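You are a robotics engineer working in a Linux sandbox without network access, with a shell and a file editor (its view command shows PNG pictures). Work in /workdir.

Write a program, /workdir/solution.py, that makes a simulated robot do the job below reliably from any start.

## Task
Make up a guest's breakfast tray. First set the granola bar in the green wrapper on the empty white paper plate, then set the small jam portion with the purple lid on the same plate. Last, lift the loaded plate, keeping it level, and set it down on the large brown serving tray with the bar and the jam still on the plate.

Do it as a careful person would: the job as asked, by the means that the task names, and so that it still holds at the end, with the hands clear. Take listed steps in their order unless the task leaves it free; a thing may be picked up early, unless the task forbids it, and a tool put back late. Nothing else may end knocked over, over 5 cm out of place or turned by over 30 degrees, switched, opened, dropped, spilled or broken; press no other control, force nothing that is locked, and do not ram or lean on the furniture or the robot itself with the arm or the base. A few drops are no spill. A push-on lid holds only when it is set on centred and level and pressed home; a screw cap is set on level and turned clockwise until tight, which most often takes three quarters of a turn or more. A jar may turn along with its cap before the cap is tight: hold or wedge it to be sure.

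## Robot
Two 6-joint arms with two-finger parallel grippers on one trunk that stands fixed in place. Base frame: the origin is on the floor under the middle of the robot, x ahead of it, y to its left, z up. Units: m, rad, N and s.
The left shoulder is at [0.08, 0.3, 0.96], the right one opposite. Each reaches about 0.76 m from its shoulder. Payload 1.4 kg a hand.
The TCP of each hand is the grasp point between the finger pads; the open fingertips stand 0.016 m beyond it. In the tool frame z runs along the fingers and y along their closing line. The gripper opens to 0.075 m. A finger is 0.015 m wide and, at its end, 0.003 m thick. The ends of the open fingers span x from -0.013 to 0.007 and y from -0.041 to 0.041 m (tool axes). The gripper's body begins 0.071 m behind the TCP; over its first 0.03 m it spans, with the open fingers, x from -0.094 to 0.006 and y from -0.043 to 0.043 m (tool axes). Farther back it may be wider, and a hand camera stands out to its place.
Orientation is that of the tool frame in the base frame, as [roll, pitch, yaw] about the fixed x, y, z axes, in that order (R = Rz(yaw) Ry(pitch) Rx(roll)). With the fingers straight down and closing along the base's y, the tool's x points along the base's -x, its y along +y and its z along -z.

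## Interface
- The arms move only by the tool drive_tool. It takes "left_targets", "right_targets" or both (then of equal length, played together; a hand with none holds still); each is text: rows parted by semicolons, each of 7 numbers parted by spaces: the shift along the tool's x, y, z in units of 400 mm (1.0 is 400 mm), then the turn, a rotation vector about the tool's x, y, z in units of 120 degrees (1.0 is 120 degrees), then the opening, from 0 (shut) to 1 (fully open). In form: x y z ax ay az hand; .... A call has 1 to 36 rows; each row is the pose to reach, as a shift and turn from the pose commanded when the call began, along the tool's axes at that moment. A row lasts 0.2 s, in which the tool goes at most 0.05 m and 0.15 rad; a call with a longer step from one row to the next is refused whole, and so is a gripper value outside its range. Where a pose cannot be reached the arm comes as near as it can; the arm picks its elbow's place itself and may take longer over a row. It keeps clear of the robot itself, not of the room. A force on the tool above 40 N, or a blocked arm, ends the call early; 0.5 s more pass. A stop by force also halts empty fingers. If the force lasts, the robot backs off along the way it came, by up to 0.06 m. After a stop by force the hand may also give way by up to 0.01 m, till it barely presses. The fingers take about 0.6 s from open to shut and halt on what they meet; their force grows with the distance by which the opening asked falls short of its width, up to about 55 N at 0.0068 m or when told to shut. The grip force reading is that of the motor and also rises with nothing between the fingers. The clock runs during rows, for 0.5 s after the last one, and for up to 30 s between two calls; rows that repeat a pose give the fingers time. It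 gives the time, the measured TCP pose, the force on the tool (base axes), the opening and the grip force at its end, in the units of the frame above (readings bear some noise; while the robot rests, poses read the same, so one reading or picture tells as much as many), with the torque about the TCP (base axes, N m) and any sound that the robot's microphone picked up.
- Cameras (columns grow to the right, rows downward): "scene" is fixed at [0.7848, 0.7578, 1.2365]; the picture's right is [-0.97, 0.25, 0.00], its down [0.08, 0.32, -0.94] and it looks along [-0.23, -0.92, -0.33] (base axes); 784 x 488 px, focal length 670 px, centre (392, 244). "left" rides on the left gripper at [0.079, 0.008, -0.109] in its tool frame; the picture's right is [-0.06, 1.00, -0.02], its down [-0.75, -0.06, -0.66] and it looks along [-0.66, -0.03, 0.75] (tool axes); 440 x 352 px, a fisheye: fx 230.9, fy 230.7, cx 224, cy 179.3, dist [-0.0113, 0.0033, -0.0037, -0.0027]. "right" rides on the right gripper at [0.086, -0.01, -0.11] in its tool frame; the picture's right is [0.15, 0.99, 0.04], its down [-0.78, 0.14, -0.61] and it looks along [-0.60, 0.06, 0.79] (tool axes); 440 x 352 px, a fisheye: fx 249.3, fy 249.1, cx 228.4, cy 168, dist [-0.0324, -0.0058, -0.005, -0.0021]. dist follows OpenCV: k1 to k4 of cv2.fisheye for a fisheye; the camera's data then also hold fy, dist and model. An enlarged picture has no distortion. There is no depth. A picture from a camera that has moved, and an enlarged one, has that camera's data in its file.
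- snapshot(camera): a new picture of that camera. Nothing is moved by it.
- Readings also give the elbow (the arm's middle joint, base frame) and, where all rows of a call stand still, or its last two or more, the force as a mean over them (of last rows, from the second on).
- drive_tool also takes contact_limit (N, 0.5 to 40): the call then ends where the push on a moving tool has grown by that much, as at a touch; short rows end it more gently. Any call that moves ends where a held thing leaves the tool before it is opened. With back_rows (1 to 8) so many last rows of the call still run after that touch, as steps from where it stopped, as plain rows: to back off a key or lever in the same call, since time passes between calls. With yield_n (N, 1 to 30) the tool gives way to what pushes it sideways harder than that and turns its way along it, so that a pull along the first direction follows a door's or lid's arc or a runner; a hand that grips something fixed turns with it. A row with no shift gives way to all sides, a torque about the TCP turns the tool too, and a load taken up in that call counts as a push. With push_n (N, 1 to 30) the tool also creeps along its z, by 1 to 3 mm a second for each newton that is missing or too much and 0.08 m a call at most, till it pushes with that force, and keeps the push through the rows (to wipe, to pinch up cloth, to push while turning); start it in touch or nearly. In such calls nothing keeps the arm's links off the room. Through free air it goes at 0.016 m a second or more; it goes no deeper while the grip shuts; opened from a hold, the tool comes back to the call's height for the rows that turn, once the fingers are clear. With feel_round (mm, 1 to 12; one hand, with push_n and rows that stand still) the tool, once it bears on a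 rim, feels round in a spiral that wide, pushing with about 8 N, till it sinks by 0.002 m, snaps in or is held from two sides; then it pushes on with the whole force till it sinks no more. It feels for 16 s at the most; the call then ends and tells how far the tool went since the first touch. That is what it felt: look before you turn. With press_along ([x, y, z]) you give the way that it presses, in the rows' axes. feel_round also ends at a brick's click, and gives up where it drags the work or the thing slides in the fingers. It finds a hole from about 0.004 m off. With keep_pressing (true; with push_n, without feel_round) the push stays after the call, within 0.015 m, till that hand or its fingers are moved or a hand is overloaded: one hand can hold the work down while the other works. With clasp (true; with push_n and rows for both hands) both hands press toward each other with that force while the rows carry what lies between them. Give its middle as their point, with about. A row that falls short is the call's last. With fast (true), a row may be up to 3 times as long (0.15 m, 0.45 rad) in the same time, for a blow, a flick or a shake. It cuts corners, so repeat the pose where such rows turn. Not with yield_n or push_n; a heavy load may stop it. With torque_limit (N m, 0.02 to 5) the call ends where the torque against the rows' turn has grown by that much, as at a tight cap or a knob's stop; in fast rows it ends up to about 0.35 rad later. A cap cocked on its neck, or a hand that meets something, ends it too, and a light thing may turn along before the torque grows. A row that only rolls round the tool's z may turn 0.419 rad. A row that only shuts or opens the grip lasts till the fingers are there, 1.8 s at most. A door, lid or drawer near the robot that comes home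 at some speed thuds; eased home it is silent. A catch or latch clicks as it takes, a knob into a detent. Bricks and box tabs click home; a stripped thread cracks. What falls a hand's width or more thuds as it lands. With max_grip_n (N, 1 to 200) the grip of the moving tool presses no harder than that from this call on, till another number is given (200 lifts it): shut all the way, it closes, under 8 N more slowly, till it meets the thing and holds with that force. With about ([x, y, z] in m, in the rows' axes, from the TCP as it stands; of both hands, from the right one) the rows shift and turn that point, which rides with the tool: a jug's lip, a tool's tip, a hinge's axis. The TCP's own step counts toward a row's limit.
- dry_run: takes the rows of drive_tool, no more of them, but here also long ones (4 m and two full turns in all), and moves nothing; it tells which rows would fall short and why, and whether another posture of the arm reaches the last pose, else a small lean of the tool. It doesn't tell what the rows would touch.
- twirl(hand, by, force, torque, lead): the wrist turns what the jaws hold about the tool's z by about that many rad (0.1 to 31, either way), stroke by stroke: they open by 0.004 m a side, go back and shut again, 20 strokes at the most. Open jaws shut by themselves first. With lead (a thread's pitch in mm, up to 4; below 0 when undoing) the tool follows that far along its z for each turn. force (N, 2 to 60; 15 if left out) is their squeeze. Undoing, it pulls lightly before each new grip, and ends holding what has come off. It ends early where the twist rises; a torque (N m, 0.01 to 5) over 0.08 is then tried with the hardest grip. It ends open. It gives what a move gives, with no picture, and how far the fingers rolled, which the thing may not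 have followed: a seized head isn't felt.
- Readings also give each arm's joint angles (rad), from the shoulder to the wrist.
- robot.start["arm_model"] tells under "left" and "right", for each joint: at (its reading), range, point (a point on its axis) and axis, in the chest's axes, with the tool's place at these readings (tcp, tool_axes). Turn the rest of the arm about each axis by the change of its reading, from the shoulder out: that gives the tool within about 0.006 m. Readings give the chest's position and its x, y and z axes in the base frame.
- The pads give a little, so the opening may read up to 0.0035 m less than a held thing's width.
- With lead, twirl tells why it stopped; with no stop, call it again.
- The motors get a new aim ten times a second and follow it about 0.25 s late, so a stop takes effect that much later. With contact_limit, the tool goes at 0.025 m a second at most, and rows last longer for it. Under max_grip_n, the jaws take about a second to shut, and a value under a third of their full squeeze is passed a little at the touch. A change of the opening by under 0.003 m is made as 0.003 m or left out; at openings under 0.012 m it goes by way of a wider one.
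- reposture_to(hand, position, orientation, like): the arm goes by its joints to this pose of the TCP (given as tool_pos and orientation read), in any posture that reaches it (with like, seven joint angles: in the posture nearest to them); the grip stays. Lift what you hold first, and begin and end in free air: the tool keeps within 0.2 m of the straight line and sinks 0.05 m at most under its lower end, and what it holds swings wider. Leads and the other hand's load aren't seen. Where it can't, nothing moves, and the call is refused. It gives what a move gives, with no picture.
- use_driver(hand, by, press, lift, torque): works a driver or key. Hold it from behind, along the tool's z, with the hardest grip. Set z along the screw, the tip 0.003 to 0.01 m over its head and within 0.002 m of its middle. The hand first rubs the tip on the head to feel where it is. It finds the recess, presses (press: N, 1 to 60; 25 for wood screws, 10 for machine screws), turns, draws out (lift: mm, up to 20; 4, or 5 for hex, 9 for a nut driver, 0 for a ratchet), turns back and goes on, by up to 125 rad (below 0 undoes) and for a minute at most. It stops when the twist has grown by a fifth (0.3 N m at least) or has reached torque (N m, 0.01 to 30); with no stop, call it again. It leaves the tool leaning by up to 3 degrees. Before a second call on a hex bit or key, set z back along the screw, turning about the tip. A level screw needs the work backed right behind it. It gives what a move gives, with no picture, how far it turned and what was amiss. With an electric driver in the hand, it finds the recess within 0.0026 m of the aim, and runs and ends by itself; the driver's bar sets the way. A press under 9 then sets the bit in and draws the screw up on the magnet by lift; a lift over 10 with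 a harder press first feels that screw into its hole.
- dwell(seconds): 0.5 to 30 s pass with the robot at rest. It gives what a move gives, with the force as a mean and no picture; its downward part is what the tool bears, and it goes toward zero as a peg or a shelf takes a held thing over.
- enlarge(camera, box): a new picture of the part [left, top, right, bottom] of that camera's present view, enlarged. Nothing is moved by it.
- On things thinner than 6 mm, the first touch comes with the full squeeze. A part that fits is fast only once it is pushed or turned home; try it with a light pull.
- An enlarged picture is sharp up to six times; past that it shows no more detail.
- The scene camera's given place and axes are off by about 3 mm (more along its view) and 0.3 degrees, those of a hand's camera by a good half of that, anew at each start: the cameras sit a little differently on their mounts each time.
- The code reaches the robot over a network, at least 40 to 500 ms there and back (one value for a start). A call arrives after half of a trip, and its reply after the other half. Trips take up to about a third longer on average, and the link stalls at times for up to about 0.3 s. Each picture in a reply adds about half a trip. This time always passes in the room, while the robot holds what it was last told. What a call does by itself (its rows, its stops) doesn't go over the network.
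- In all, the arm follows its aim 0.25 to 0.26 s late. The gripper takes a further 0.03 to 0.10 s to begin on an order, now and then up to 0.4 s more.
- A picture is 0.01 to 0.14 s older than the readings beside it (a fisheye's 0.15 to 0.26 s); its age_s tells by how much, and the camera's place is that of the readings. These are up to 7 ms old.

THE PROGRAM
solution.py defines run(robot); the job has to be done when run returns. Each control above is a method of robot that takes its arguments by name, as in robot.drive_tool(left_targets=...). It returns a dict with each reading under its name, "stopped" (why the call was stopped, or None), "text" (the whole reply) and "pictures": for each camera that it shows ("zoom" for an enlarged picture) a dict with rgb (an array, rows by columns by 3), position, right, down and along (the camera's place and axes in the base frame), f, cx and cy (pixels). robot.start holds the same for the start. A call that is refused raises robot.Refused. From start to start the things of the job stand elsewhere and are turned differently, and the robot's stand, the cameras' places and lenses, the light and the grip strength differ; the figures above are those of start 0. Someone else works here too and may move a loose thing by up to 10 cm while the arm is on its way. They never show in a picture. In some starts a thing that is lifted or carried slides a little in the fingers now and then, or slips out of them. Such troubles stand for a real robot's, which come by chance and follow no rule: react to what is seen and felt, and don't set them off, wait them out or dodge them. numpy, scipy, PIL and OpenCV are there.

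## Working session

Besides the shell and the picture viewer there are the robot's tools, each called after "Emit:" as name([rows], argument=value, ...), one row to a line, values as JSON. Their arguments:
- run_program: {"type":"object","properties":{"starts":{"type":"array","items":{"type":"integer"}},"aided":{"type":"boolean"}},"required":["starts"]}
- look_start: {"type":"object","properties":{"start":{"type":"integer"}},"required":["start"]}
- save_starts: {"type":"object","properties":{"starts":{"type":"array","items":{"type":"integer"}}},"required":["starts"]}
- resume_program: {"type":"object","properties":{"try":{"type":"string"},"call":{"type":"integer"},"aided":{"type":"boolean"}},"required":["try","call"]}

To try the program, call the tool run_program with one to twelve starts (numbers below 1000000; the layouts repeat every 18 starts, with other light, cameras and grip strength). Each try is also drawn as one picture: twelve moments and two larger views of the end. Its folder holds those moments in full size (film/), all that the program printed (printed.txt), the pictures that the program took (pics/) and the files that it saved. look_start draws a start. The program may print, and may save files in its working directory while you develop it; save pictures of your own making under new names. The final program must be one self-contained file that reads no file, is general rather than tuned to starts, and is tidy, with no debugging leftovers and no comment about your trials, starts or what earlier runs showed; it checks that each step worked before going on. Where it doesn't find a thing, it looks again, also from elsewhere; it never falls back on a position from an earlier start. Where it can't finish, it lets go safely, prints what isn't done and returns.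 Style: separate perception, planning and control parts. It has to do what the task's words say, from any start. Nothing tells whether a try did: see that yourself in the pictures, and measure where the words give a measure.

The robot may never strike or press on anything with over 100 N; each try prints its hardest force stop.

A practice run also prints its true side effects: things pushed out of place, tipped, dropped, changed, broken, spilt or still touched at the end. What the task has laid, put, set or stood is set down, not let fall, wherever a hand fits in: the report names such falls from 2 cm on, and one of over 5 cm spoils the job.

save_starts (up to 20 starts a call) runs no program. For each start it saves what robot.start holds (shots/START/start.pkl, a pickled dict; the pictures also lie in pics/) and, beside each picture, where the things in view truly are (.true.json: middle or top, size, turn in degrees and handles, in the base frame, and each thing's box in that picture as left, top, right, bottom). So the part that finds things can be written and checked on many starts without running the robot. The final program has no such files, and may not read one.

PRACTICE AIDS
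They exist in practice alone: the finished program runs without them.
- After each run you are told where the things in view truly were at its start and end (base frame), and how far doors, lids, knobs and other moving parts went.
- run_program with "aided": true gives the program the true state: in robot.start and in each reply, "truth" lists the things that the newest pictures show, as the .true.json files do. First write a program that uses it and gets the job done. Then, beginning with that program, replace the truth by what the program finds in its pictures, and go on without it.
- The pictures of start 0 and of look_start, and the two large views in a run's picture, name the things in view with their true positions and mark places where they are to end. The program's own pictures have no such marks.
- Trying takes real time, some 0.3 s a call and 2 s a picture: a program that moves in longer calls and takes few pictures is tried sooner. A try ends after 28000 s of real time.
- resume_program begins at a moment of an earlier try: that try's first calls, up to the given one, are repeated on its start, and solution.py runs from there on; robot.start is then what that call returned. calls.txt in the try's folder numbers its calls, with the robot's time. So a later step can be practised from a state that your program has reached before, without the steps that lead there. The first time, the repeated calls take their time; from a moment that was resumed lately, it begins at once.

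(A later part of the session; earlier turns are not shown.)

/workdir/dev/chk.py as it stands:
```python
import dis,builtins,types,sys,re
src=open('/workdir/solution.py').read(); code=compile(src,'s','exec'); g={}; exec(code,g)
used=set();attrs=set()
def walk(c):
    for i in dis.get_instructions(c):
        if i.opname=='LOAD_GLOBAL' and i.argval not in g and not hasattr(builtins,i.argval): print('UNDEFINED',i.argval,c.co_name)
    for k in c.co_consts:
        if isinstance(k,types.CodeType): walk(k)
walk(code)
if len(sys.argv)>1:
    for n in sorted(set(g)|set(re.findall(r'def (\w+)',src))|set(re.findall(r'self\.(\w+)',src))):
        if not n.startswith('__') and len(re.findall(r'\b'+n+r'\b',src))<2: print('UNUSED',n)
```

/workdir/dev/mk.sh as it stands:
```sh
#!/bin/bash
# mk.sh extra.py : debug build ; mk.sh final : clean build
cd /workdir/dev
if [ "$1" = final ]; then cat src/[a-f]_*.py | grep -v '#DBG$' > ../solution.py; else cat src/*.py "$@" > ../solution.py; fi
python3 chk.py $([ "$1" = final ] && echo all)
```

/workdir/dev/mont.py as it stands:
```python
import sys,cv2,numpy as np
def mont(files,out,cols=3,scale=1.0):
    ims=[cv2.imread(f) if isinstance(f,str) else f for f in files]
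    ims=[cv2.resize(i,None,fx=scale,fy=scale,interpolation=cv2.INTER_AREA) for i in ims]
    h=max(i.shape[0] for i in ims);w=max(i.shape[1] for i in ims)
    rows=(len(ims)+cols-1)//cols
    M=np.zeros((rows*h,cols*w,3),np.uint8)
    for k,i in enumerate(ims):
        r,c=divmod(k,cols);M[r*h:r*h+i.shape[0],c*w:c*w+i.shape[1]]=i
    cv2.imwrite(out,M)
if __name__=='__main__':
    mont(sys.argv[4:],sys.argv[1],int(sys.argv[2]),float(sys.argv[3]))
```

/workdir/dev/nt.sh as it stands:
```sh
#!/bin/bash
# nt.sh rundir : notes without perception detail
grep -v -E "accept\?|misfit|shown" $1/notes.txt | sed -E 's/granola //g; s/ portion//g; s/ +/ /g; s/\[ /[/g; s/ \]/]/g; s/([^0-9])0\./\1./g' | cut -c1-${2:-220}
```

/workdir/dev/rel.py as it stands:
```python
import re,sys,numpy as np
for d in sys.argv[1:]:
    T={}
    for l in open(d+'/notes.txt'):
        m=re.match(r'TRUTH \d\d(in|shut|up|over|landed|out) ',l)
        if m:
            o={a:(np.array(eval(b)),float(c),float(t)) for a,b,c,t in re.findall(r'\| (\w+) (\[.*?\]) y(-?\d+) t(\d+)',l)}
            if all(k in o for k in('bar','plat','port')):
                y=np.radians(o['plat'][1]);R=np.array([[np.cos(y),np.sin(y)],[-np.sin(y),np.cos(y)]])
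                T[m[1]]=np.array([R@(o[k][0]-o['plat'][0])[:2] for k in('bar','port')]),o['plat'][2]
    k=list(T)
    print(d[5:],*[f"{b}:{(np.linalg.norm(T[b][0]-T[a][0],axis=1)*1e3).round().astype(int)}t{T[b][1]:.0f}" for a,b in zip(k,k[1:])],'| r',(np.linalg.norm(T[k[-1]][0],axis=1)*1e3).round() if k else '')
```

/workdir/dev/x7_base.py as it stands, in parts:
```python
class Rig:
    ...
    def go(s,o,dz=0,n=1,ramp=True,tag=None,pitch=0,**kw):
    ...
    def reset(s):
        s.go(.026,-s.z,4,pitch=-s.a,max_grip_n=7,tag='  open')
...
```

View /workdir/dev/m1.png

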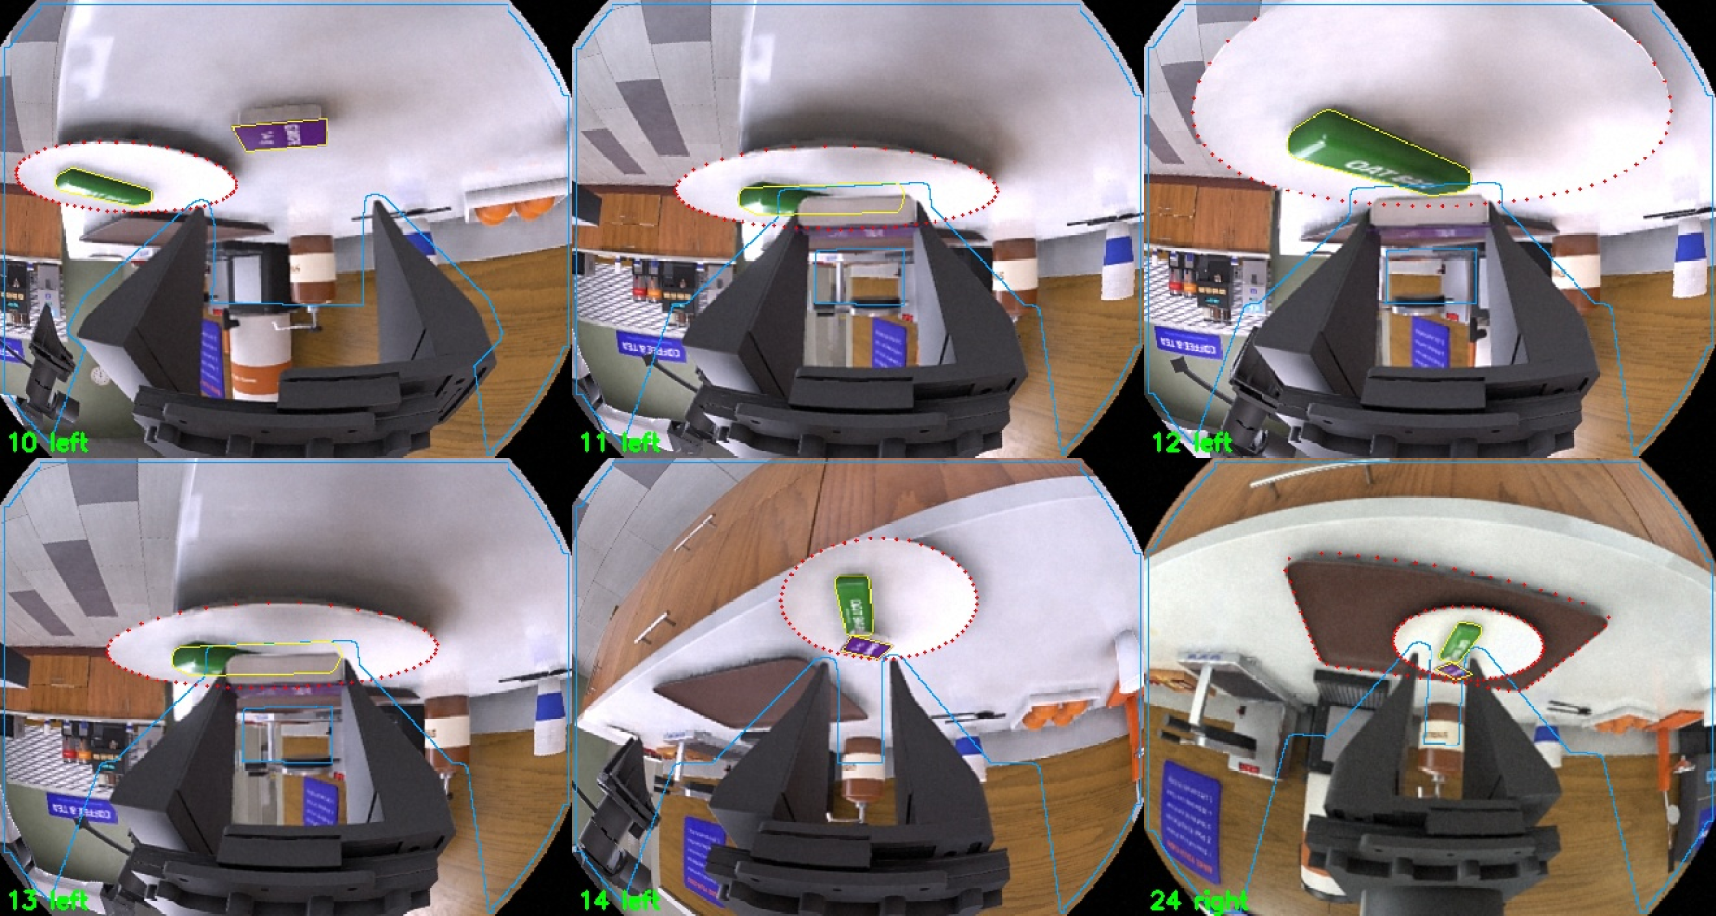

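```bash
cd /workdir/dev; for s in 40 43 44; do R=../runs/036_start$s; grep -E "LOOK [0-9]+ hand|held shown|TRUTH [0-9]+(in|shut|up|over|landed|out) " $R/notes.txt | cut -c1-200; done; echo; for d in ../runs/02[6-9]_* ../runs/036_*; do grep -B6 "TRUTH [0-9]*set" $d/notes.txt | grep touched | tr -d '[]' | awk '{printf "%.0f ", $4}'; done
```

```text
TRUTH 10in | bar [0.577, 0.013, 0.883] y-27 t0 | plat [0.59, 0.036, 0.878] y-13 t0 | port [0.623, -0.002, 0.898] y-55 t0 | tray [0.734, -0.331, 0.879] y79 t0
TRUTH 11shut | bar [0.581, 0.02, 0.886] y-21 t1 | plat [0.591, 0.04, 0.88] y-10 t1 | port [0.63, 0.009, 0.901] y-51 t1 | tray [0.734, -0.331, 0.879] y79 t0
TRUTH 12up | bar [0.574, 0.014, 0.904] y-20 t4 | plat [0.584, 0.034, 0.897] y-10 t4 | port [0.623, 0.004, 0.918] y-50 t4 | tray [0.734, -0.331, 0.879] y79 t0
held shown 0.6833 traced 0.5376
LOOK 20 hand err [0. 0. 0.] +- [0.2 0.2 1. ] | plate [ 0.49   0.008  0.917  1.298  1.    -2.083  0.398]
held shown 0.7 traced 0.2659
LOOK 22 hand err [0. 0. 0.] +- [0.2 0.2 1. ] | plate [ 0.625 -0.315  0.909  3.161  1.     1.955 -2.234]
TRUTH 13over | bar [0.712, -0.299, 0.902] y-9 t9 | plat [0.72, -0.284, 0.899] y-5 t9 | port [0.763, -0.3, 0.914] y-38 t9 | tray [0.734, -0.331, 0.879] y79 t0
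TRUTH 14landed | bar [0.724, -0.304, 0.902] y-13 t11 | plat [0.733, -0.29, 0.9] y-9 t11 | port [0.771, -0.308, 0.922] y-41 t11 | tray [0.734, -0.331, 0.879] y79 t0
TRUTH 15out | bar [0.725, -0.303, 0.891] y-13 t0 | plat [0.734, -0.289, 0.886] y-9 t0 | port [0.771, -0.306, 0.906] y-37 t0 | tray [0.734, -0.331, 0.879] y79 t0
TRUTH 07in | bar [0.615, -0.01, 0.873] y142 t0 | plat [0.625, 0.01, 0.868] y100 t0 | port [0.641, 0.049, 0.872] y-144 t0 | tray [0.73, -0.358, 0.868] y90 t0
TRUTH 08shut | bar [0.617, -0.011, 0.874] y141 t1 | plat [0.627, 0.009, 0.869] y100 t1 | port [0.644, 0.046, 0.874] y-146 t1 | tray [0.73, -0.358, 0.868] y90 t0
TRUTH 09up | bar [0.615, -0.014, 0.897] y141 t1 | plat [0.625, 0.006, 0.892] y99 t1 | port [0.642, 0.043, 0.897] y-147 t1 | tray [0.73, -0.358, 0.868] y90 t0
held shown 0.55 traced 0.4624
LOOK 13 hand err [0. 0. 0.] +- [0.2 0.2 1. ] | plate [ 0.522 -0.017  0.913 -0.111  1.     1.071  0.871]
held shown 0.6667 traced 0.5743
LOOK 15 hand err [0. 0. 0.] +- [0.2 0.2 1. ] | plate [ 0.652 -0.29   0.914  9.386  1.     6.504 -1.736]
TRUTH 10over | bar [0.732, -0.351, 0.895] y102 t8 | plat [0.748, -0.337, 0.892] y58 t8 | port [0.804, -0.365, 0.893] y157 t8 | tray [0.73, -0.358, 0.868] y90 t0
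TRUTH 11landed | bar [0.719, -0.369, 0.882] y93 t1 | plat [0.736, -0.358, 0.877] y50 t1 | port [0.788, -0.393, 0.883] y149 t5 | tray [0.73, -0.358, 0.868] y90 t0
TRUTH 12out | bar [0.719, -0.369, 0.881] y93 t0 | plat [0.736, -0.358, 0.876] y50 t0 | port [0.787, -0.393, 0.88] y148 t3 | tray [0.73, -0.358, 0.868] y90 t0
TRUTH 07in | bar [0.569, 0.116, 0.881] y151 t0 | plat [0.578, 0.138, 0.876] y-171 t0 | port [0.599, 0.169, 0.88] y-133 t0 | tray [0.727, -0.167, 0.876] y-174 t0
TRUTH 08shut | bar [0.572, 0.116, 0.882] y150 t1 | plat [0.581, 0.138, 0.877] y-172 t1 | port [0.601, 0.168, 0.881] y-134 t1 | tray [0.727, -0.167, 0.876] y-174 t0
TRUTH 09up | bar [0.57, 0.113, 0.906] y151 t1 | plat [0.579, 0.135, 0.901] y-172 t1 | port [0.6, 0.165, 0.905] y-134 t1 | tray [0.727, -0.167, 0.876] y-174 t0
held shown 0.5833 traced 0.3277
LOOK 16 hand err [0. 0. 0.] +- [0.2 0.2 1. ] | plate [ 0.478  0.097  0.927 -2.454  1.     1.12  -3.666]
held shown 0.7333 traced 0.665
LOOK 18 hand err [0. 0. 0.] +- [0.2 0.2 1. ] | plate [ 0.612 -0.18   0.924  3.19   1.     1.047  3.819]
TRUTH 10over | bar [0.705, -0.183, 0.899] y136 t7 | plat [0.718, -0.164, 0.894] y174 t7 | port [0.746, -0.14, 0.897] y-148 t7 | tray [0.727, -0.167, 0.876] y-174 t0
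TRUTH 11landed | bar [0.717, -0.183, 0.891] y136 t3 | plat [0.731, -0.164, 0.887] y174 t3 | port [0.758, -0.14, 0.893] y-148 t3 | tray [0.727, -0.167, 0.876] y-174 t0
TRUTH 12out | bar [0.717, -0.183, 0.889] y136 t0 | plat [0.731, -0.164, 0.884] y174 t0 | port [0.758, -0.14, 0.888] y-148 t0 | tray [0.727, -0.167, 0.876] y-174 t0

0 -1 4 3 1 1 -1 -1 -2 -3 -2 -2 -4 -4 0 -2 -3 -0 -2 6 -2 0 -2 0 0 2 -2 1 0 -2 0 6 0 -5 -2 3 -1 -1 -1 11 -1 20 1 5 3 2 3 3 -0 3 5 -2 7 2 3 -1 -0 8 5 -1 
```

```bash
cd /workdir/dev; R=../runs/036_start; python3 mont.py m1.png 3 1.3 ${R}40/look20.jpg ${R}43/look13.jpg ${R}44/look16.jpg ${R}40/look22.jpg ${R}43/look15.jpg ${R}44/look18.jpg;  python3 mont.py m2.png 3 0.7 ${R}40/close_13over.jpg ${R}43/close_10over.jpg ${R}44/close_10over.jpg ${R}40/close_14landed.jpg ${R}43/close_11landed.jpg ${R}44/close_11landed.jpg; for s in 40 43 44; do ./nt.sh $R$s 170 | sed -n '/== put plate/,/landed/p' | grep -E "^r t"; echo; done
```

```text
r t 192.2 true [.4905 .0086 .8965] lag [-4.3 -3.9 -20.] F [2.9 3.6 -2.5] elb 1.958 1.95 w .0027 8.7
r t 193.4 true [.4888 .0071 .9063] lag [-6. -5.4 -22.2] F [1.5 1.3 -3.1] elb 1.957 1.93 w .0027 8.2
r t 194.6 true [.4882 .0058 .9108] lag [-6.6 -6.7 -25.9] F [.7 -.6 -3.7] elb 1.951 1.92 w .0027 9
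r t 202.5 true [.6249 -.3163 .9045] lag [-8. -1.4 -13.2] F [-8.2 -.7 1.3] elb 1.965 1.94 w .0031 4.9
r t 207 true [.6281 -.3171 .8985] lag [-4.8 -2.2 -7.2] F [-1.1 1.5 3.4] elb 1.963 1.95 w .0029 3
r t 208.7 true [.632 -.3167 .8926] lag [-3.3 -2.8 -.1] F [-2.8 -.6 3.2] elb 1.963 1.94 w .0025 3.9
r t 209.6 true [.6333 -.3163 .8908] lag [-2.4 -3.3 2.1] F [-3.5 -.2 3.5] elb 1.963 1.94 w .0025 3.8
r t 210.6 true [.6341 -.3155 .8899] lag [-1.4 -3.2 5.2] F [. .4 2.3] elb 1.963 1.95 w .0025 4.2
r t 211.6 true [.6352 -.3156 .8892] lag [-.3 -3.3 8.5] F [-1.6 .2 3.8] elb 1.963 1.95 w .0025 4.2
r t 212.6 true [.6352 -.3152 .8895] lag [-.3 -2.9 3.8] F [-.1 .1 1.7] elb 1.963 1.95 w .0025 3.8
r t 213.5 true [.6353 -.3146 .8898] lag [-.2 -2.3 .7] F [-.1 -.5 -.8] elb 1.963 1.94 w .0025 4.3

r t 114.7 true [.5222 -.0162 .8957] lag [-.9 -.5 -11.9] F [5.1 4.9 -3.3] elb 1.953 1.96 w .0027 9.4
r t 115.8 true [.521 -.0171 .9043] lag [-2.1 -1.4 -12.8] F [1.8 1.9 -3.4] elb 1.953 1.95 w .0029 9.5
r t 122.9 true [.6491 -.2934 .9072] lag [-.7 3.7 -2.4] F [-11.3 -2.9 .2] elb 1.286 1.28 w .0027 8.8
r t 131 true [.6439 -.2961 .8961] lag [.1 -.8 -1.8] F [-5.6 -3.4 -.5] elb 1.103 1.09 w .0027 8.7
r t 132.1 true [.6449 -.2953 .8877] lag [1.1 -.4 2.8] F [-2.5 -.4 1.7] elb 1.105 1.1 w .0027 8.1
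r t 133.1 true [.6453 -.2955 .885] lag [2. -.6 4.1] F [5.6 2.3 1.4] elb 1.107 1.11 w .0027 8
r t 134 true [.6452 -.2951 .884] lag [2.7 -.3 7.1] F [2.4 1.4 2.3] elb 1.117 1.12 w .0027 8.1
r t 134.9 true [.6452 -.295 .8835] lag [2.7 -.2 10.6] F [-4. -1.6 2.7] elb 1.117 1.12 w .0027 8.6
r t 135.7 true [.6451 -.295 .8839] lag [2.6 -.2 6.] F [-6.7 -2.3 2.] elb 1.117 1.12 w .0027 8.2
r t 136.6 true [.645 -.2951 .8843] lag [2.5 -.3 2.9] F [-5.4 -3. .9] elb 1.115 1.12 w .0027 9

r t 161.8 true [.4758 .0995 .9088] lag [-.9 -.9 -14.6] F [-.6 -1.3 -2.9] elb 1.719 1.72 w .0021 8.9
r t 162.9 true [.474 .0976 .9159] lag [-2.7 -2.8 -19.2] F [-.5 -2.5 -2.9] elb 1.717 1.7 w .0021 9.1
r t 163.8 true [.475 .0974 .9218] lag [-1.7 -3. -19.3] F [-2.7 -4.1 -2.6] elb 1.709 1.7 w .0021 8.7
r t 171.2 true [.6115 -.1808 .9216] lag [-5.9 .1 -3.9] F [-5.4 -.9 .1] elb 1.869 1.85 w .0021 8.5
r t 178.5 true [.6149 -.1806 .9112] lag [-2.9 . -2.8] F [.2 .3 .9] elb 1.918 1.92 w .0021 8.7
r t 179.6 true [.6183 -.1798 .904] lag [-.9 .8 3.] F [-.3 -.9 1.8] elb 1.92 1.92 w .0021 9
r t 180.5 true [.6194 -.1796 .9031] lag [.4 1.5 6.1] F [. .5 1.8] elb 1.922 1.92 w .0021 9.1
r t 181.4 true [.6204 -.1797 .9015] lag [1.4 1.4 8.5] F [.5 .2 2.6] elb 1.925 1.93 w .0021 8.8
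r t 182.2 true [.62 -.1797 .9011] lag [2.4 1.8 12.1] F [-.3 .2 3.] elb 1.932 1.94 w .0021 8.8
r t 183.1 true [.6211 -.1793 .8999] lag [3.5 2.2 14.9] F [-1.4 .2 3.6] elb 1.932 1.94 w .0021 8.6
r t 184 true [.6213 -.1795 .9005] lag [3.7 2. 10.5] F [.6 .3 .7] elb 1.932 1.94 w .0021 8.6
r t 184.9 true [.6213 -.1795 .9006] lag [3.7 2. 7.2] F [.3 .4 -.6] elb 1.932 1.93 w .0021 9
```

View /workdir/dev/m1.png

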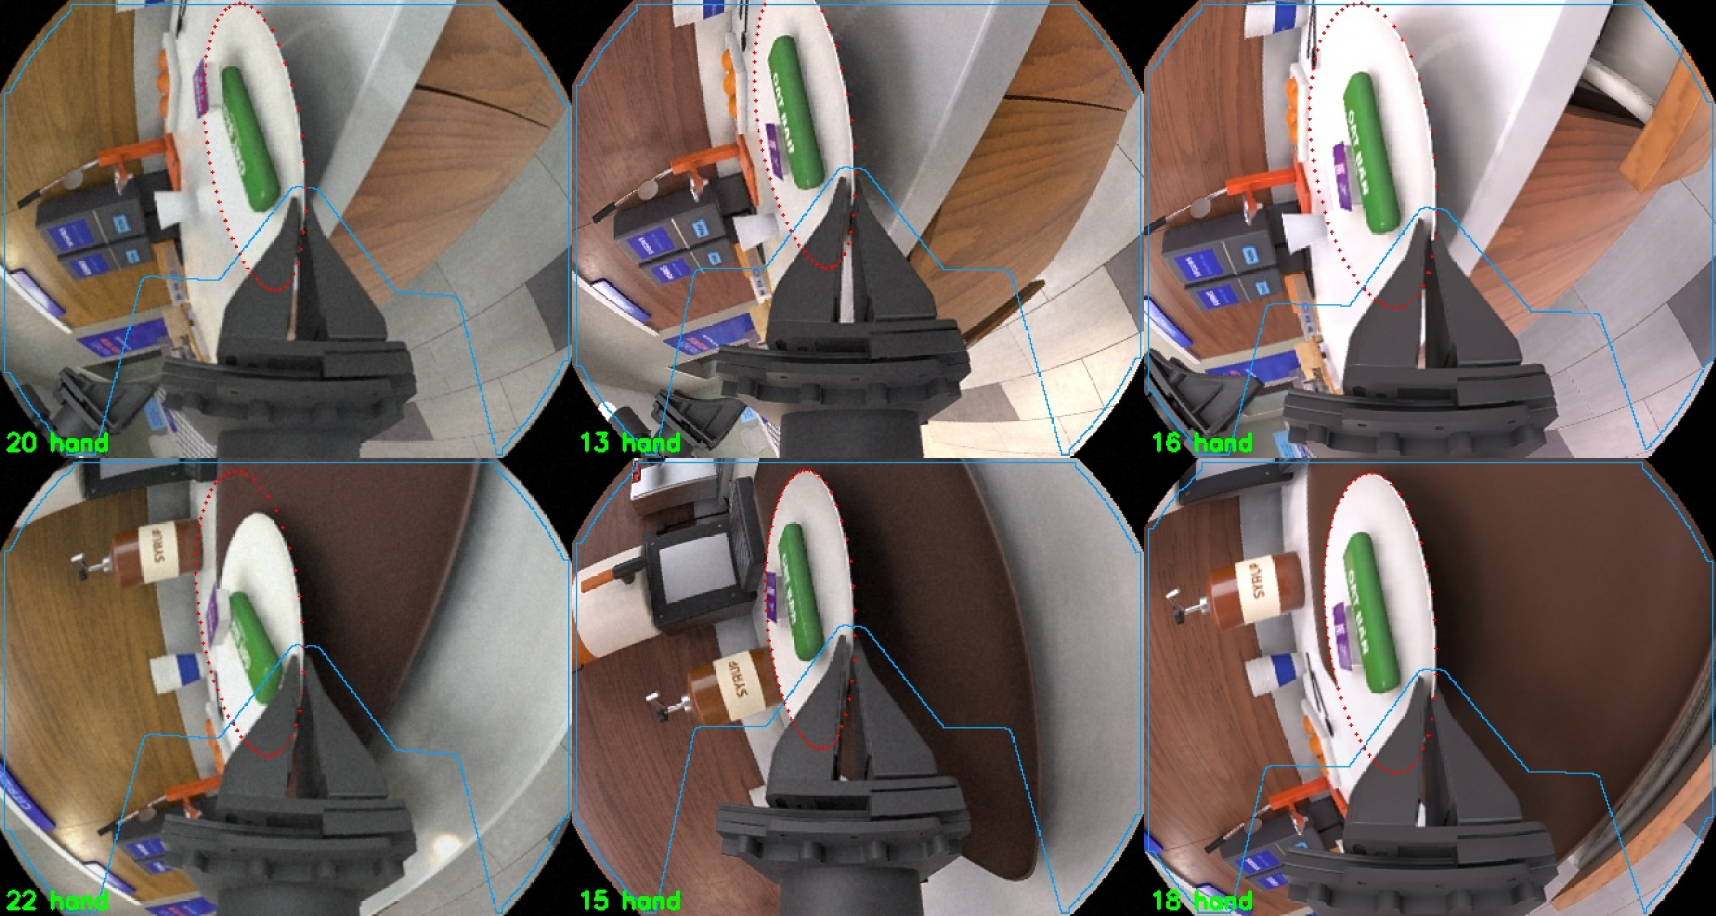

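View /workdir/dev/m2.png

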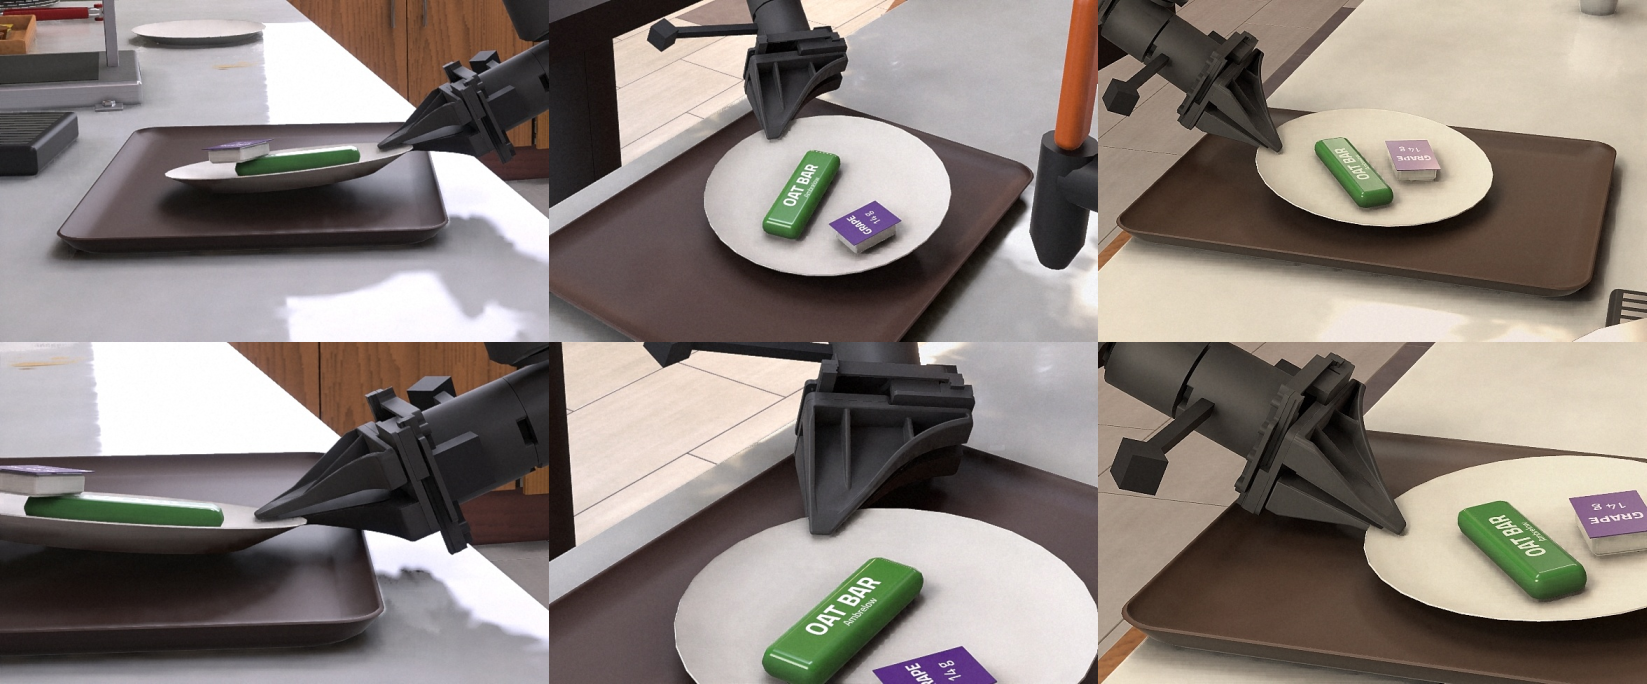

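```bash
cd /workdir/dev; cat x7_base.py x7.py ed.py; cat t12.py t13.py | head -120; python3 rel.py ../runs/036_*
```

```text
class Rig:
    def __init__(s,robot):
        s.robot=robot;s.R=Rotation.from_euler('xyz',robot.start['right_orientation']).as_matrix();s.p0=np.array(robot.start['right_tool_pos']);s.o=.026;s.last=None;s.z=0;s.a=0
        s.show('begin')
    def show(s,tag):
        r=s.robot.snapshot(camera='scene')
        T={t['name']:t for t in r['truth']};P=T['paper plate'];Q=turn(-P['yaw']*DEG*UP)
        now=np.array([[*(Q@(np.array(T[n]['centre'])-P['centre'])*1e3)[:2],T[n]['yaw']-P['yaw'],T[n]['tilt']] if n in T else [0]*4 for n in ('granola bar','jam portion')])
        r={'t':0,'right_gripper_width':0,'right_finger_force':0,'right_tool_pos':s.p0,**getattr(s,'r',{}),**r};d=now-(now if s.last is None else s.last);s.last=now
        print(f"{tag:16} t{r['t']} w{r['right_gripper_width']*1e3:.1f} f{r['right_finger_force']} z{(r['right_tool_pos'][2]-s.p0[2])*1e3:.1f}",P['centre'],'t',P['tilt'],'hop',*[f"{span(x):.0f}mm/{abs(wrap(x[2],360)):.0f}d" for x in d],now[:,3])
    def go(s,o,dz=0,n=1,ramp=True,tag=None,pitch=0,**kw):
        rows=[];ax=s.R.T@unit(np.cross(UP,s.R[:,2]))
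        for k in range(n):
            u=(k+1)/n;oo=s.o+(o-s.o)*u if ramp else o
            rows.append(' '.join(f'{x:.6f}' for x in [*(s.R.T@UP*dz*u/.4),*(ax*pitch*u/120),max(oo,0)/.075]))
        r=s.robot.drive_tool(right_targets='; '.join(rows),**kw);s.o=o;s.z+=dz;s.a+=pitch;s.R=s.R@turn(ax*pitch*DEG)
        s.r=r
        if r['stopped']: print(r['stopped'])
        if tag: s.show(tag)
        return r
    def reset(s):
        s.go(.026,-s.z,4,pitch=-s.a,max_grip_n=7,tag='  open')
    def pics(s,tag):
        r=s.r if hasattr(s,'r') else s.robot.start
        P=np.array(r['right_tool_pos'])+.012*s.R[:,2];s.k=getattr(s,'k',0)+1
        for cam,half in (('scene',.05),('right',.04)):
            v=View(s.robot.snapshot(camera=cam)['pictures'][cam]);u=v.project(P);h=v.focal[0]*half/np.linalg.norm(P-v.camera.p)*np.array([1,.7])
            cv2.imwrite(f'z{cam}{s.k:02d}{tag}.jpg',cv2.resize(s.robot.enlarge(camera=cam,box=[int(x) for x in (*(u-h),*(u+h))])['pictures']['zoom']['rgb'][...,::-1],(480,336)))


def run(robot):
    g=Rig(robot);O=g.o=0.0
    for dz,n in ((.012,2),(0,1),(.01,2)): g.go(O,dz,n,tag='up')
    for k in range(6):
        g.r=robot.drive_tool(right_targets='; '.join(' '.join(f'{x:.6f}' for x in [*(g.R.T@np.array([.02,-.05,0])*u/.4),0,0,0,O/.075]) for u in (.25,.75,1)));g.show('side')
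def sub(path, old, new, count=1):
    path='/workdir/dev/src/'+path
    s=open(path).read(); assert old in s, (path, old); open(path,'w').write(s.replace(old,new,count))
def between(path, a, b, new):
    path='/workdir/dev/src/'+path
    s=open(path).read(); i=s.index(a); j=s.index(b,i) if b else len(s); open(path,'w').write(s[:i]+new+s[j:])
# shifted-prior success rate
from t10 import *
import t10
def two(f):
    D=pickle.load(open(f,'rb'))
    if 'plate' not in D['wanted']: return None
    rng=np.random.default_rng(sum(map(ord,f))*7);out=[]
    for mode in (0,1):
        w,e,v0=restore(D);v=v if mode else v0;DEBUG['lines'].clear();ref=w.plate.place.copy()
        if mode: w.plate.state[:3]+=rng.uniform(.05,.1)*heading(rng.uniform(0,7))
        seen=w.read(v,e,D['pivot'],[w.plate],w.food);t=DEBUG['lines'][0].split()
        out.append((w.plate.place.copy() if seen else None,float(t[2]),float(t[4]),span(w.plate.place-ref)))
        im=DEBUG['ims'][-1];cv2.putText(im,f[8:-4],(130,340),0,.6,(0,255,255),2);out.append(im)
    return f[8:-4],*out,[l for l in DEBUG['lines'] if 'shown' in l]
if __name__=='__main__':
    with Pool(2) as p: res=[r for r in p.map(two,list(cases(sys.argv[1:])),1) if r]
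    bad=[]
    for f,a,ia,b,ib,l in res:
        if a[0] is None or a[3]>.03: print('A',f,np.array(a[1:]));bad.append(ia)
        elif b[0] is None or span(a[0]-b[0])>.012: print('B',f,np.array(a[1:]),None if b[0] is None else span(a[0]-b[0]).round(3),[x[6:] for x in l]);bad.append(ib)
    print(len(res),len(bad),np.quantile([r[1][2]/max(r[1][1],.01) for r in res],[0,.02,.1,.5]))
    if bad: mont(bad[:16],'m1.png',4,.85)
# replay whole looks; report differences against what was recorded
from t10 import *
def full(f):
    D=pickle.load(open(f,'rb'))
    if D["held"] or not D["pic"].get("model"): return None
    w,e,v=restore(D);DEBUG['lines'].clear();N={t.name:t for t in (w.plate,w.tray,*w.food)}
    seen=w.read(v,e,D['pivot'],[N[n] for n in D['wanted']],[N[n] for n in D['ignored']]);msg=[]
    for n,t in N.items():
        if n in D['after'] and t not in seen: msg.append('lost '+n)
        elif n in D['wanted'] and t not in seen: msg.append('miss '+n)
        elif n in D['after'] and span(t.state-D['after'][n])>.012: msg.append(f"{n} {1e3*span(t.state-D['after'][n]):.0f}")
    im=DEBUG['ims'][-1];cv2.putText(im,f[8:-4],(130,340),0,.6,(0,255,255),2)
    return (f[8:-4],msg,cv2.resize(im,(440,352)),list(DEBUG['lines'])) if msg else None
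if __name__=='__main__':
    fs=[f for d in sys.argv[1:] for f in sorted(glob.glob(d+'/look*.pkl'))[:19 if 'start23' in d else 40]]
    with Pool(2) as p: res=[r for r in p.map(full,fs,1) if r]
    for r in res: print(r[0],r[1])
    print(len(fs),len(res));pickle.dump(res,open('t13.pkl','wb'))
    if res: mont([r[2] for r in res][:20],'m1.png',5,.8)
ns/036_start108 shut:[ 1 15]t3 up:[1 1]t3 over:[1 1]t2 landed:[0 0]t4 out:[1 1]t0 | r [26. 30.]
ns/036_start38 shut:[8 2]t2 up:[1 1]t3 over:[1 1]t5 landed:[1 1]t4 out:[0 0]t0 | r [29. 21.]
ns/036_start40 shut:[4 7]t1 up:[0 1]t4 over:[ 6 11]t9 landed:[0 4]t11 out:[0 1]t0 | r [17. 41.]
ns/036_start41 shut:[ 3 13]t1 up:[0 0]t2 landed:[2 2]t2 out:[1 1]t0 over:[2 1]t5 | r [15. 46.]
ns/036_start42 shut:[1 3]t2 up:[1 1]t3 over:[1 1]t3 landed:[1 0]t2 out:[1 1]t0 | r [31. 30.]
ns/036_start43 shut:[0 2]t1 up:[0 1]t1 over:[ 7 49]t8 landed:[1 1]t1 out:[0 1]t0 | r [20. 62.]
ns/036_start44 shut:[0 2]t1 up:[0 1]t1 over:[1 0]t7 landed:[1 1]t3 out:[0 0]t0 | r [24. 36.]
ns/036_start46 shut:[3 4]t1 up:[0 1]t1 over:[0 1]t2 landed:[1 1]t0 out:[1 1]t0 | r [21. 36.]
ns/036_start48 shut:[5 0]t2 up:[1 1]t3 over:[1 1]t2 landed:[0 0]t1 out:[1 1]t0 | r [27. 31.]
ns/036_start50 shut:[1 2]t1 up:[1 1]t2 over:[1 1]t1 landed:[1 1]t2 out:[0 1]t0 | r [29. 36.]
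ns/036_start52 shut:[6 8]t3 up:[1 0]t3 over:[1 1]t2 landed:[1 1]t3 out:[1 2]t0 | r [18. 42.]
ns/036_start75 shut:[3 2]t2 up:[0 1]t1 over:[2 0]t3 landed:[1 0]t4 out:[0 1]t0 | r [23. 44.]
```

```bash
cd /workdir/dev; for s in 108 52 41 38; do echo $s; grep -n "enlarge" ../runs/036_start$s/calls.txt | sed -n 7p | cut -c1-100;  ./nt.sh ../runs/036_start$s 170 | sed -n '/TRUTH 07in/,/shut/p' | grep -E "^r t"; done; cat > x7.py <<'EOF'

def run(robot):
    g=Rig(robot)
    for o in (.018,.011,.007,.0035): g.go(o,-.0025,1,tag=f'{o}',max_grip_n=7)
    g.go(0,0,2,ramp=False,tag='shut',max_grip_n=7)
EOF
./mk.sh x7_base.py x7.py; python3 -c "import sys; sys.path.insert(0,'..'); import solution"
```

```text
108
86:86 106.9 s enlarge
r t 107.7 true [.4421 -.0057 .8971] lag [-1.2 -.6 2.6] F [-3.3 -3.1 3.] elb 2.222 2.22 w .0189 0
r t 108.5 true [.4421 -.0054 .8958] lag [-1.2 -.3 2.4] F [-1.8 -1. 2.6] elb 2.222 2.22 w .012 0
r t 109.2 true [.4417 -.0056 .8942] lag [-1.6 -.5 1.1] F [.7 2. .4] elb 2.222 2.22 w .0078 0
r t 110.7 true [.442 -.0053 .8947] lag [-1.3 -.2 1.] F [-2.1 -.8 .9] elb 2.222 2.22 w .0032 1.2
r t 112.2 true [.4424 -.0052 .8955] lag [-.9 -.1 1.8] F [-.7 .9 .9] elb 2.222 2.22 w .0023 8.3
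52
82:82 131.1 s enlarge
r t 132.3 true [.5057 .0082 .893] lag [-.6 .2 3.7] F [-3.3 -3.5 1.] elb 1.929 1.92 w .0195 .1
r t 134.2 true [.5057 .0082 .8914] lag [-.6 .2 2.8] F [-2.1 -2.4 .6] elb 1.927 1.93 w .0125 .2
r t 135.7 true [.5056 .0081 .8909] lag [-.7 .1 2.] F [-2. -1.7 -.7] elb 1.927 1.93 w .009 .1
r t 137.4 true [.506 .0085 .8917] lag [-.3 .5 2.3] F [-1.4 -1.6 1.1] elb 1.927 1.92 w .0035 1.1
r t 139.3 true [.5062 .0091 .8922] lag [-.1 1.1 2.8] F [-.1 -.5 .9] elb 1.923 1.92 w .002 8.6
41
70:70 95.3 s enlarge
38
91:91 154.2 s enlarge
r t 156 true [.5433 -.0832 .8834] lag [-1.5 -.2 3.5] F [-2.3 -.7 .9] elb 2.051 2.05 w .0191 0
r t 158 true [.5436 -.0831 .8829] lag [-1.2 -.1 3.6] F [-1.8 -.8 2.5] elb 2.051 2.05 w .0119 .5
r t 159.3 true [.5431 -.083 .8806] lag [-1.7 . 1.7] F [-2.1 -1.4 .6] elb 2.051 2.05 w .0083 0
r t 161.5 true [.5438 -.0825 .8821] lag [-1. .5 2.1] F [-1.4 -.9 .6] elb 2.051 2.05 w .0033 2.1
r t 163 true [.5441 -.0824 .8822] lag [-.7 .6 2.2] F [.3 .9 1.2] elb 2.051 2.05 w .0026 9.2
```

Emit:
resume_program(try="036_start108", call=86, aided=true)

```text
start 108: the program ran to its end; ended at 113 s after 11 calls; force stops 0; side effects: bench plate is still touched; picture: runs/037_start108/film.png
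truly, at the start (base frame, m): granola bar middle [0.638, 0.21, 0.872], turned -77.0 degrees; paper plate middle [0.537, 0.028, 0.873], turned -17.0 degrees; jam portion middle [0.503, 0.225, 0.871], turned -74.0 degrees; serving tray middle [0.705, -0.324, 0.873], turned -102.0 degrees; plastic cup middle [0.748, 0.445, 0.911], turned 29.0 degrees; upper cutlery drawer middle [0.679, -0.481, 0.654], slid to 0.0 (shut 0.0, open 0.42); crockery cupboard door middle [0.487, 0.238, 0.48], turned to 0.0 degrees (shut 0.0, open 100.0)
truly, at the end (base frame, m): granola bar middle [0.536, -0.001, 0.88], turned -35.0 degrees; paper plate middle [0.541, 0.026, 0.876], turned -18.0 degrees; jam portion middle [0.566, 0.046, 0.881], turned -156.0 degrees; serving tray middle [0.705, -0.324, 0.873], turned -102.0 degrees; plastic cup middle [0.748, 0.445, 0.911], turned 29.0 degrees
truly, parts that move: upper cutlery drawer slides from 0 (shut) to 420 (open) mm: 0 at the start, 0 to 0 on the way, 0 at the end; crockery cupboard door turns from 0 (shut) to 100 (open) degrees: 0 at the start, 0 to 0 on the way, 0 at the end
begin            t0 w0.0 f0 z0.0 [0.537, 0.027, 0.873] t 0 hop 0mm/0d 0mm/0d [0. 0.]
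0.018            t107.8 w18.9 f0.0 z-2.4 [0.537, 0.027, 0.873] t 0 hop 0mm/0d 0mm/0d [0. 0.]
0.011            t109.2 w15.0 f0.1 z-6.1 [0.537, 0.027, 0.873] t 0 hop 0mm/0d 0mm/0d [0. 0.]
0.007            t110.1 w7.8 f0.0 z-8.3 [0.538, 0.027, 0.873] t 0 hop 0mm/0d 1mm/0d [0. 0.]
0.0035           t111.5 w3.9 f0.2 z-9.2 [0.539, 0.027, 0.873] t 0 hop 0mm/0d 4mm/2d [0. 0.]
shut             t113.2 w2.3 f8.6 z-7.7 [0.541, 0.026, 0.876] t 3 hop 1mm/1d 14mm/8d [3. 3.]
```

Emit:
resume_program(try="036_start52", call=82, aided=true)

```text
start 52: the program ran to its end; ended at 141 s after 11 calls; force stops 0; side effects: bench plate is still touched; picture: runs/038_start52/film.png
truly, at the start (base frame, m): granola bar middle [0.591, 0.404, 0.881], turned 103.0 degrees; paper plate middle [0.598, 0.04, 0.881], turned -6.0 degrees; jam portion middle [0.688, 0.201, 0.88], turned 95.0 degrees; serving tray middle [0.738, -0.285, 0.882], turned 96.0 degrees
truly, at the end (base frame, m): granola bar middle [0.593, 0.034, 0.889], turned 164.0 degrees; paper plate middle [0.6, 0.045, 0.884], turned -3.0 degrees; jam portion middle [0.615, 0.093, 0.888], turned 52.0 degrees; serving tray middle [0.738, -0.285, 0.882], turned 96.0 degrees; plastic cup middle [0.817, 0.425, 0.92], turned 66.0 degrees
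begin            t0 w0.0 f0 z0.0 [0.598, 0.04, 0.881] t 0 hop 0mm/0d 0mm/0d [0. 0.]
0.018            t132.8 w19.5 f0.2 z-3.0 [0.598, 0.04, 0.881] t 0 hop 0mm/0d 0mm/0d [0. 0.]
0.011            t134.2 w12.5 f0.0 z-5.3 [0.598, 0.04, 0.881] t 0 hop 0mm/0d 0mm/0d [0. 0.]
0.007            t136.2 w7.4 f0.1 z-4.3 [0.599, 0.041, 0.881] t 0 hop 1mm/1d 1mm/1d [0. 0.]
0.0035           t138.1 w3.5 f0.8 z-5.3 [0.599, 0.044, 0.881] t 0 hop 1mm/0d 2mm/0d [0. 0.]
shut             t140.5 w2.3 f8.5 z-4.8 [0.6, 0.045, 0.884] t 3 hop 9mm/10d 15mm/10d [3. 3.]
```

```bash
cd /workdir/dev; cat > x7.py <<'EOF'

def run(robot):
    g=Rig(robot)
    for pitch,mode in ((4,'step'),(0,'ramp'),(4,'ramp'),(7,'step'),(0,'step'),(4,'step'),(0,'ramp2'),(4,'ramp2')):
        print(pitch,mode)
        g.go(.018,-.0025,1,max_grip_n=7)
        g.go(.011,-.0025,2,pitch=pitch,max_grip_n=7)
        if mode=='step':
            for o in (.007,.0035): g.go(o,-.0015,1,tag=f'{o}',max_grip_n=7)
            g.go(0,0,2,ramp=False,tag='shut',max_grip_n=7)
        elif mode=='ramp':
            g.go(0.001,-.003,12,tag='ramp',max_grip_n=7)
            g.go(0,0,2,ramp=False,tag='shut',max_grip_n=7)
        else:
            g.go(0.0,-.003,14,tag='ramp',max_grip_n=7)
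        g.reset()
EOF
./mk.sh x7_base.py x7.py; python3 -c "import sys; sys.path.insert(0,'..'); import solution"
```

```text
(no output)
```

Emit:
resume_program(try="036_start108", call=86, aided=true)

```text
start 108: the program ran to its end; ended at 176 s after 69 calls; force stops 0; side effects: the hand isn't clear of bench plate; picture: runs/039_start108/film.png
truly, at the start (base frame, m): granola bar middle [0.638, 0.21, 0.872], turned -77.0 degrees; paper plate middle [0.537, 0.028, 0.873], turned -17.0 degrees; jam portion middle [0.503, 0.225, 0.871], turned -74.0 degrees; serving tray middle [0.705, -0.324, 0.873], turned -102.0 degrees; plastic cup middle [0.748, 0.445, 0.911], turned 29.0 degrees; upper cutlery drawer middle [0.679, -0.481, 0.654], slid to 0.0 (shut 0.0, open 0.42); crockery cupboard door middle [0.487, 0.238, 0.48], turned to 0.0 degrees (shut 0.0, open 100.0)
truly, at the end (base frame, m): granola bar middle [0.524, -0.01, 0.879], turned -47.0 degrees; paper plate middle [0.552, 0.02, 0.873], turned -27.0 degrees; jam portion middle [0.549, 0.027, 0.876], turned -154.0 degrees; serving tray middle [0.705, -0.324, 0.873], turned -102.0 degrees; plastic cup middle [0.748, 0.445, 0.911], turned 29.0 degrees
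truly, parts that move: upper cutlery drawer slides from 0 (shut) to 420 (open) mm: 0 at the start, 0 to 0 on the way, 0 at the end; crockery cupboard door turns from 0 (shut) to 100 (open) degrees: 0 at the start, 0 to 0 on the way, 0 at the end
37, 0.027, 0.873] t 0 hop 0mm/0d 0mm/0d [0. 0.]
4 step
0.007            t110.1 w6.9 f0.0 z-9.2 [0.537, 0.027, 0.873] t 0 hop 0mm/0d 1mm/0d [0. 0.]
0.0035           t111.5 w3.9 f0.4 z-5.5 [0.54, 0.027, 0.874] t 1 hop 1mm/0d 2mm/0d [1. 1.]
shut             t113.0 w2.8 f8.0 z-4.6 [0.54, 0.027, 0.875] t 2 hop 2mm/0d 12mm/7d [2. 2.]
  open           t114.5 w26.2 f0.1 z-1.3 [0.541, 0.027, 0.873] t 0 hop 1mm/0d 0mm/0d [0. 0.]
0 ramp
ramp             t120.3 w2.1 f9.0 z-4.8 [0.547, 0.026, 0.877] t 3 hop 1mm/0d 12mm/8d [3. 3.]
shut             t121.3 w2.1 f9.3 z-4.8 [0.547, 0.026, 0.877] t 3 hop 0mm/0d 0mm/0d [3. 3.]
  open           t122.8 w25.5 f0.1 z-7.3 [0.547, 0.026, 0.873] t 0 hop 0mm/0d 0mm/0d [0. 0.]
4 ramp
ramp             t129.4 w2.1 f9.6 z-4.0 [0.55, 0.024, 0.874] t 1 hop 5mm/1d 8mm/3d [1. 1.]
shut             t130.5 w2.1 f9.3 z-4.0 [0.549, 0.024, 0.874] t 1 hop 1mm/0d 1mm/0d [1. 1.]
  open           t132.0 w26.2 f0.0 z-2.9 [0.549, 0.024, 0.873] t 0 hop 1mm/0d 0mm/0d [0. 0.]
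7 step
0.007            t135.9 w6.2 f0.2 z-5.8 [0.55, 0.023, 0.873] t 0 hop 3mm/0d 6mm/1d [0. 0.]
0.0035           t137.3 w3.0 f2.7 z-3.8 [0.55, 0.022, 0.873] t 1 hop 2mm/1d 3mm/1d [1. 1.]
shut             t138.5 w2.3 f8.8 z-0.7 [0.552, 0.022, 0.875] t 2 hop 1mm/1d 1mm/1d [2. 2.]
  open           t140.0 w26.5 f0.0 z1.8 [0.551, 0.023, 0.873] t 0 hop 1mm/1d 1mm/1d [0. 0.]
0 step
0.007            t143.6 w8.5 f0.0 z-5.3 [0.551, 0.023, 0.873] t 0 hop 0mm/0d 0mm/0d [0. 0.]
0.0035           t145.0 w3.2 f0.4 z-5.5 [0.552, 0.022, 0.873] t 0 hop 1mm/1d 2mm/1d [0. 0.]
shut             t146.6 w2.1 f8.7 z-5.2 [0.552, 0.022, 0.873] t 0 hop 0mm/0d 1mm/0d [0. 0.]
  open           t148.1 w26.0 f0.0 z-7.6 [0.552, 0.022, 0.873] t 0 hop 0mm/0d 0mm/0d [0. 0.]
4 step
0.007            t151.2 w6.9 f0.1 z-6.1 [0.552, 0.021, 0.873] t 0 hop 3mm/1d 3mm/2d [0. 0.]
0.0035           t152.5 w2.8 f0.1 z-4.8 [0.552, 0.021, 0.873] t 0 hop 3mm/2d 3mm/2d [0. 0.]
shut             t154.1 w2.1 f9.2 z-4.2 [0.553, 0.021, 0.873] t 0 hop 1mm/1d 1mm/1d [0. 0.]
  open           t155.6 w25.5 f0.1 z-2.1 [0.553, 0.021, 0.873] t 0 hop 0mm/0d 0mm/0d [0. 0.]
0 ramp2
ramp             t161.9 w2.1 f5.2 z-4.8 [0.553, 0.021, 0.873] t 0 hop 0mm/0d 1mm/0d [0. 0.]
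  open           t163.5 w25.5 f0.1 z-8.1 [0.553, 0.021, 0.873] t 0 hop 0mm/0d 0mm/0d [0. 0.]
4 ramp2
ramp             t174.2 w2.1 f9.4 z-4.3 [0.552, 0.02, 0.873] t 0 hop 5mm/3d 6mm/6d [3. 0.]
  open           t175.7 w26.5 f0.1 z-1.8 [0.552, 0.02, 0.873] t 0 hop 0mm/0d 0mm/1d [3. 0.]
```

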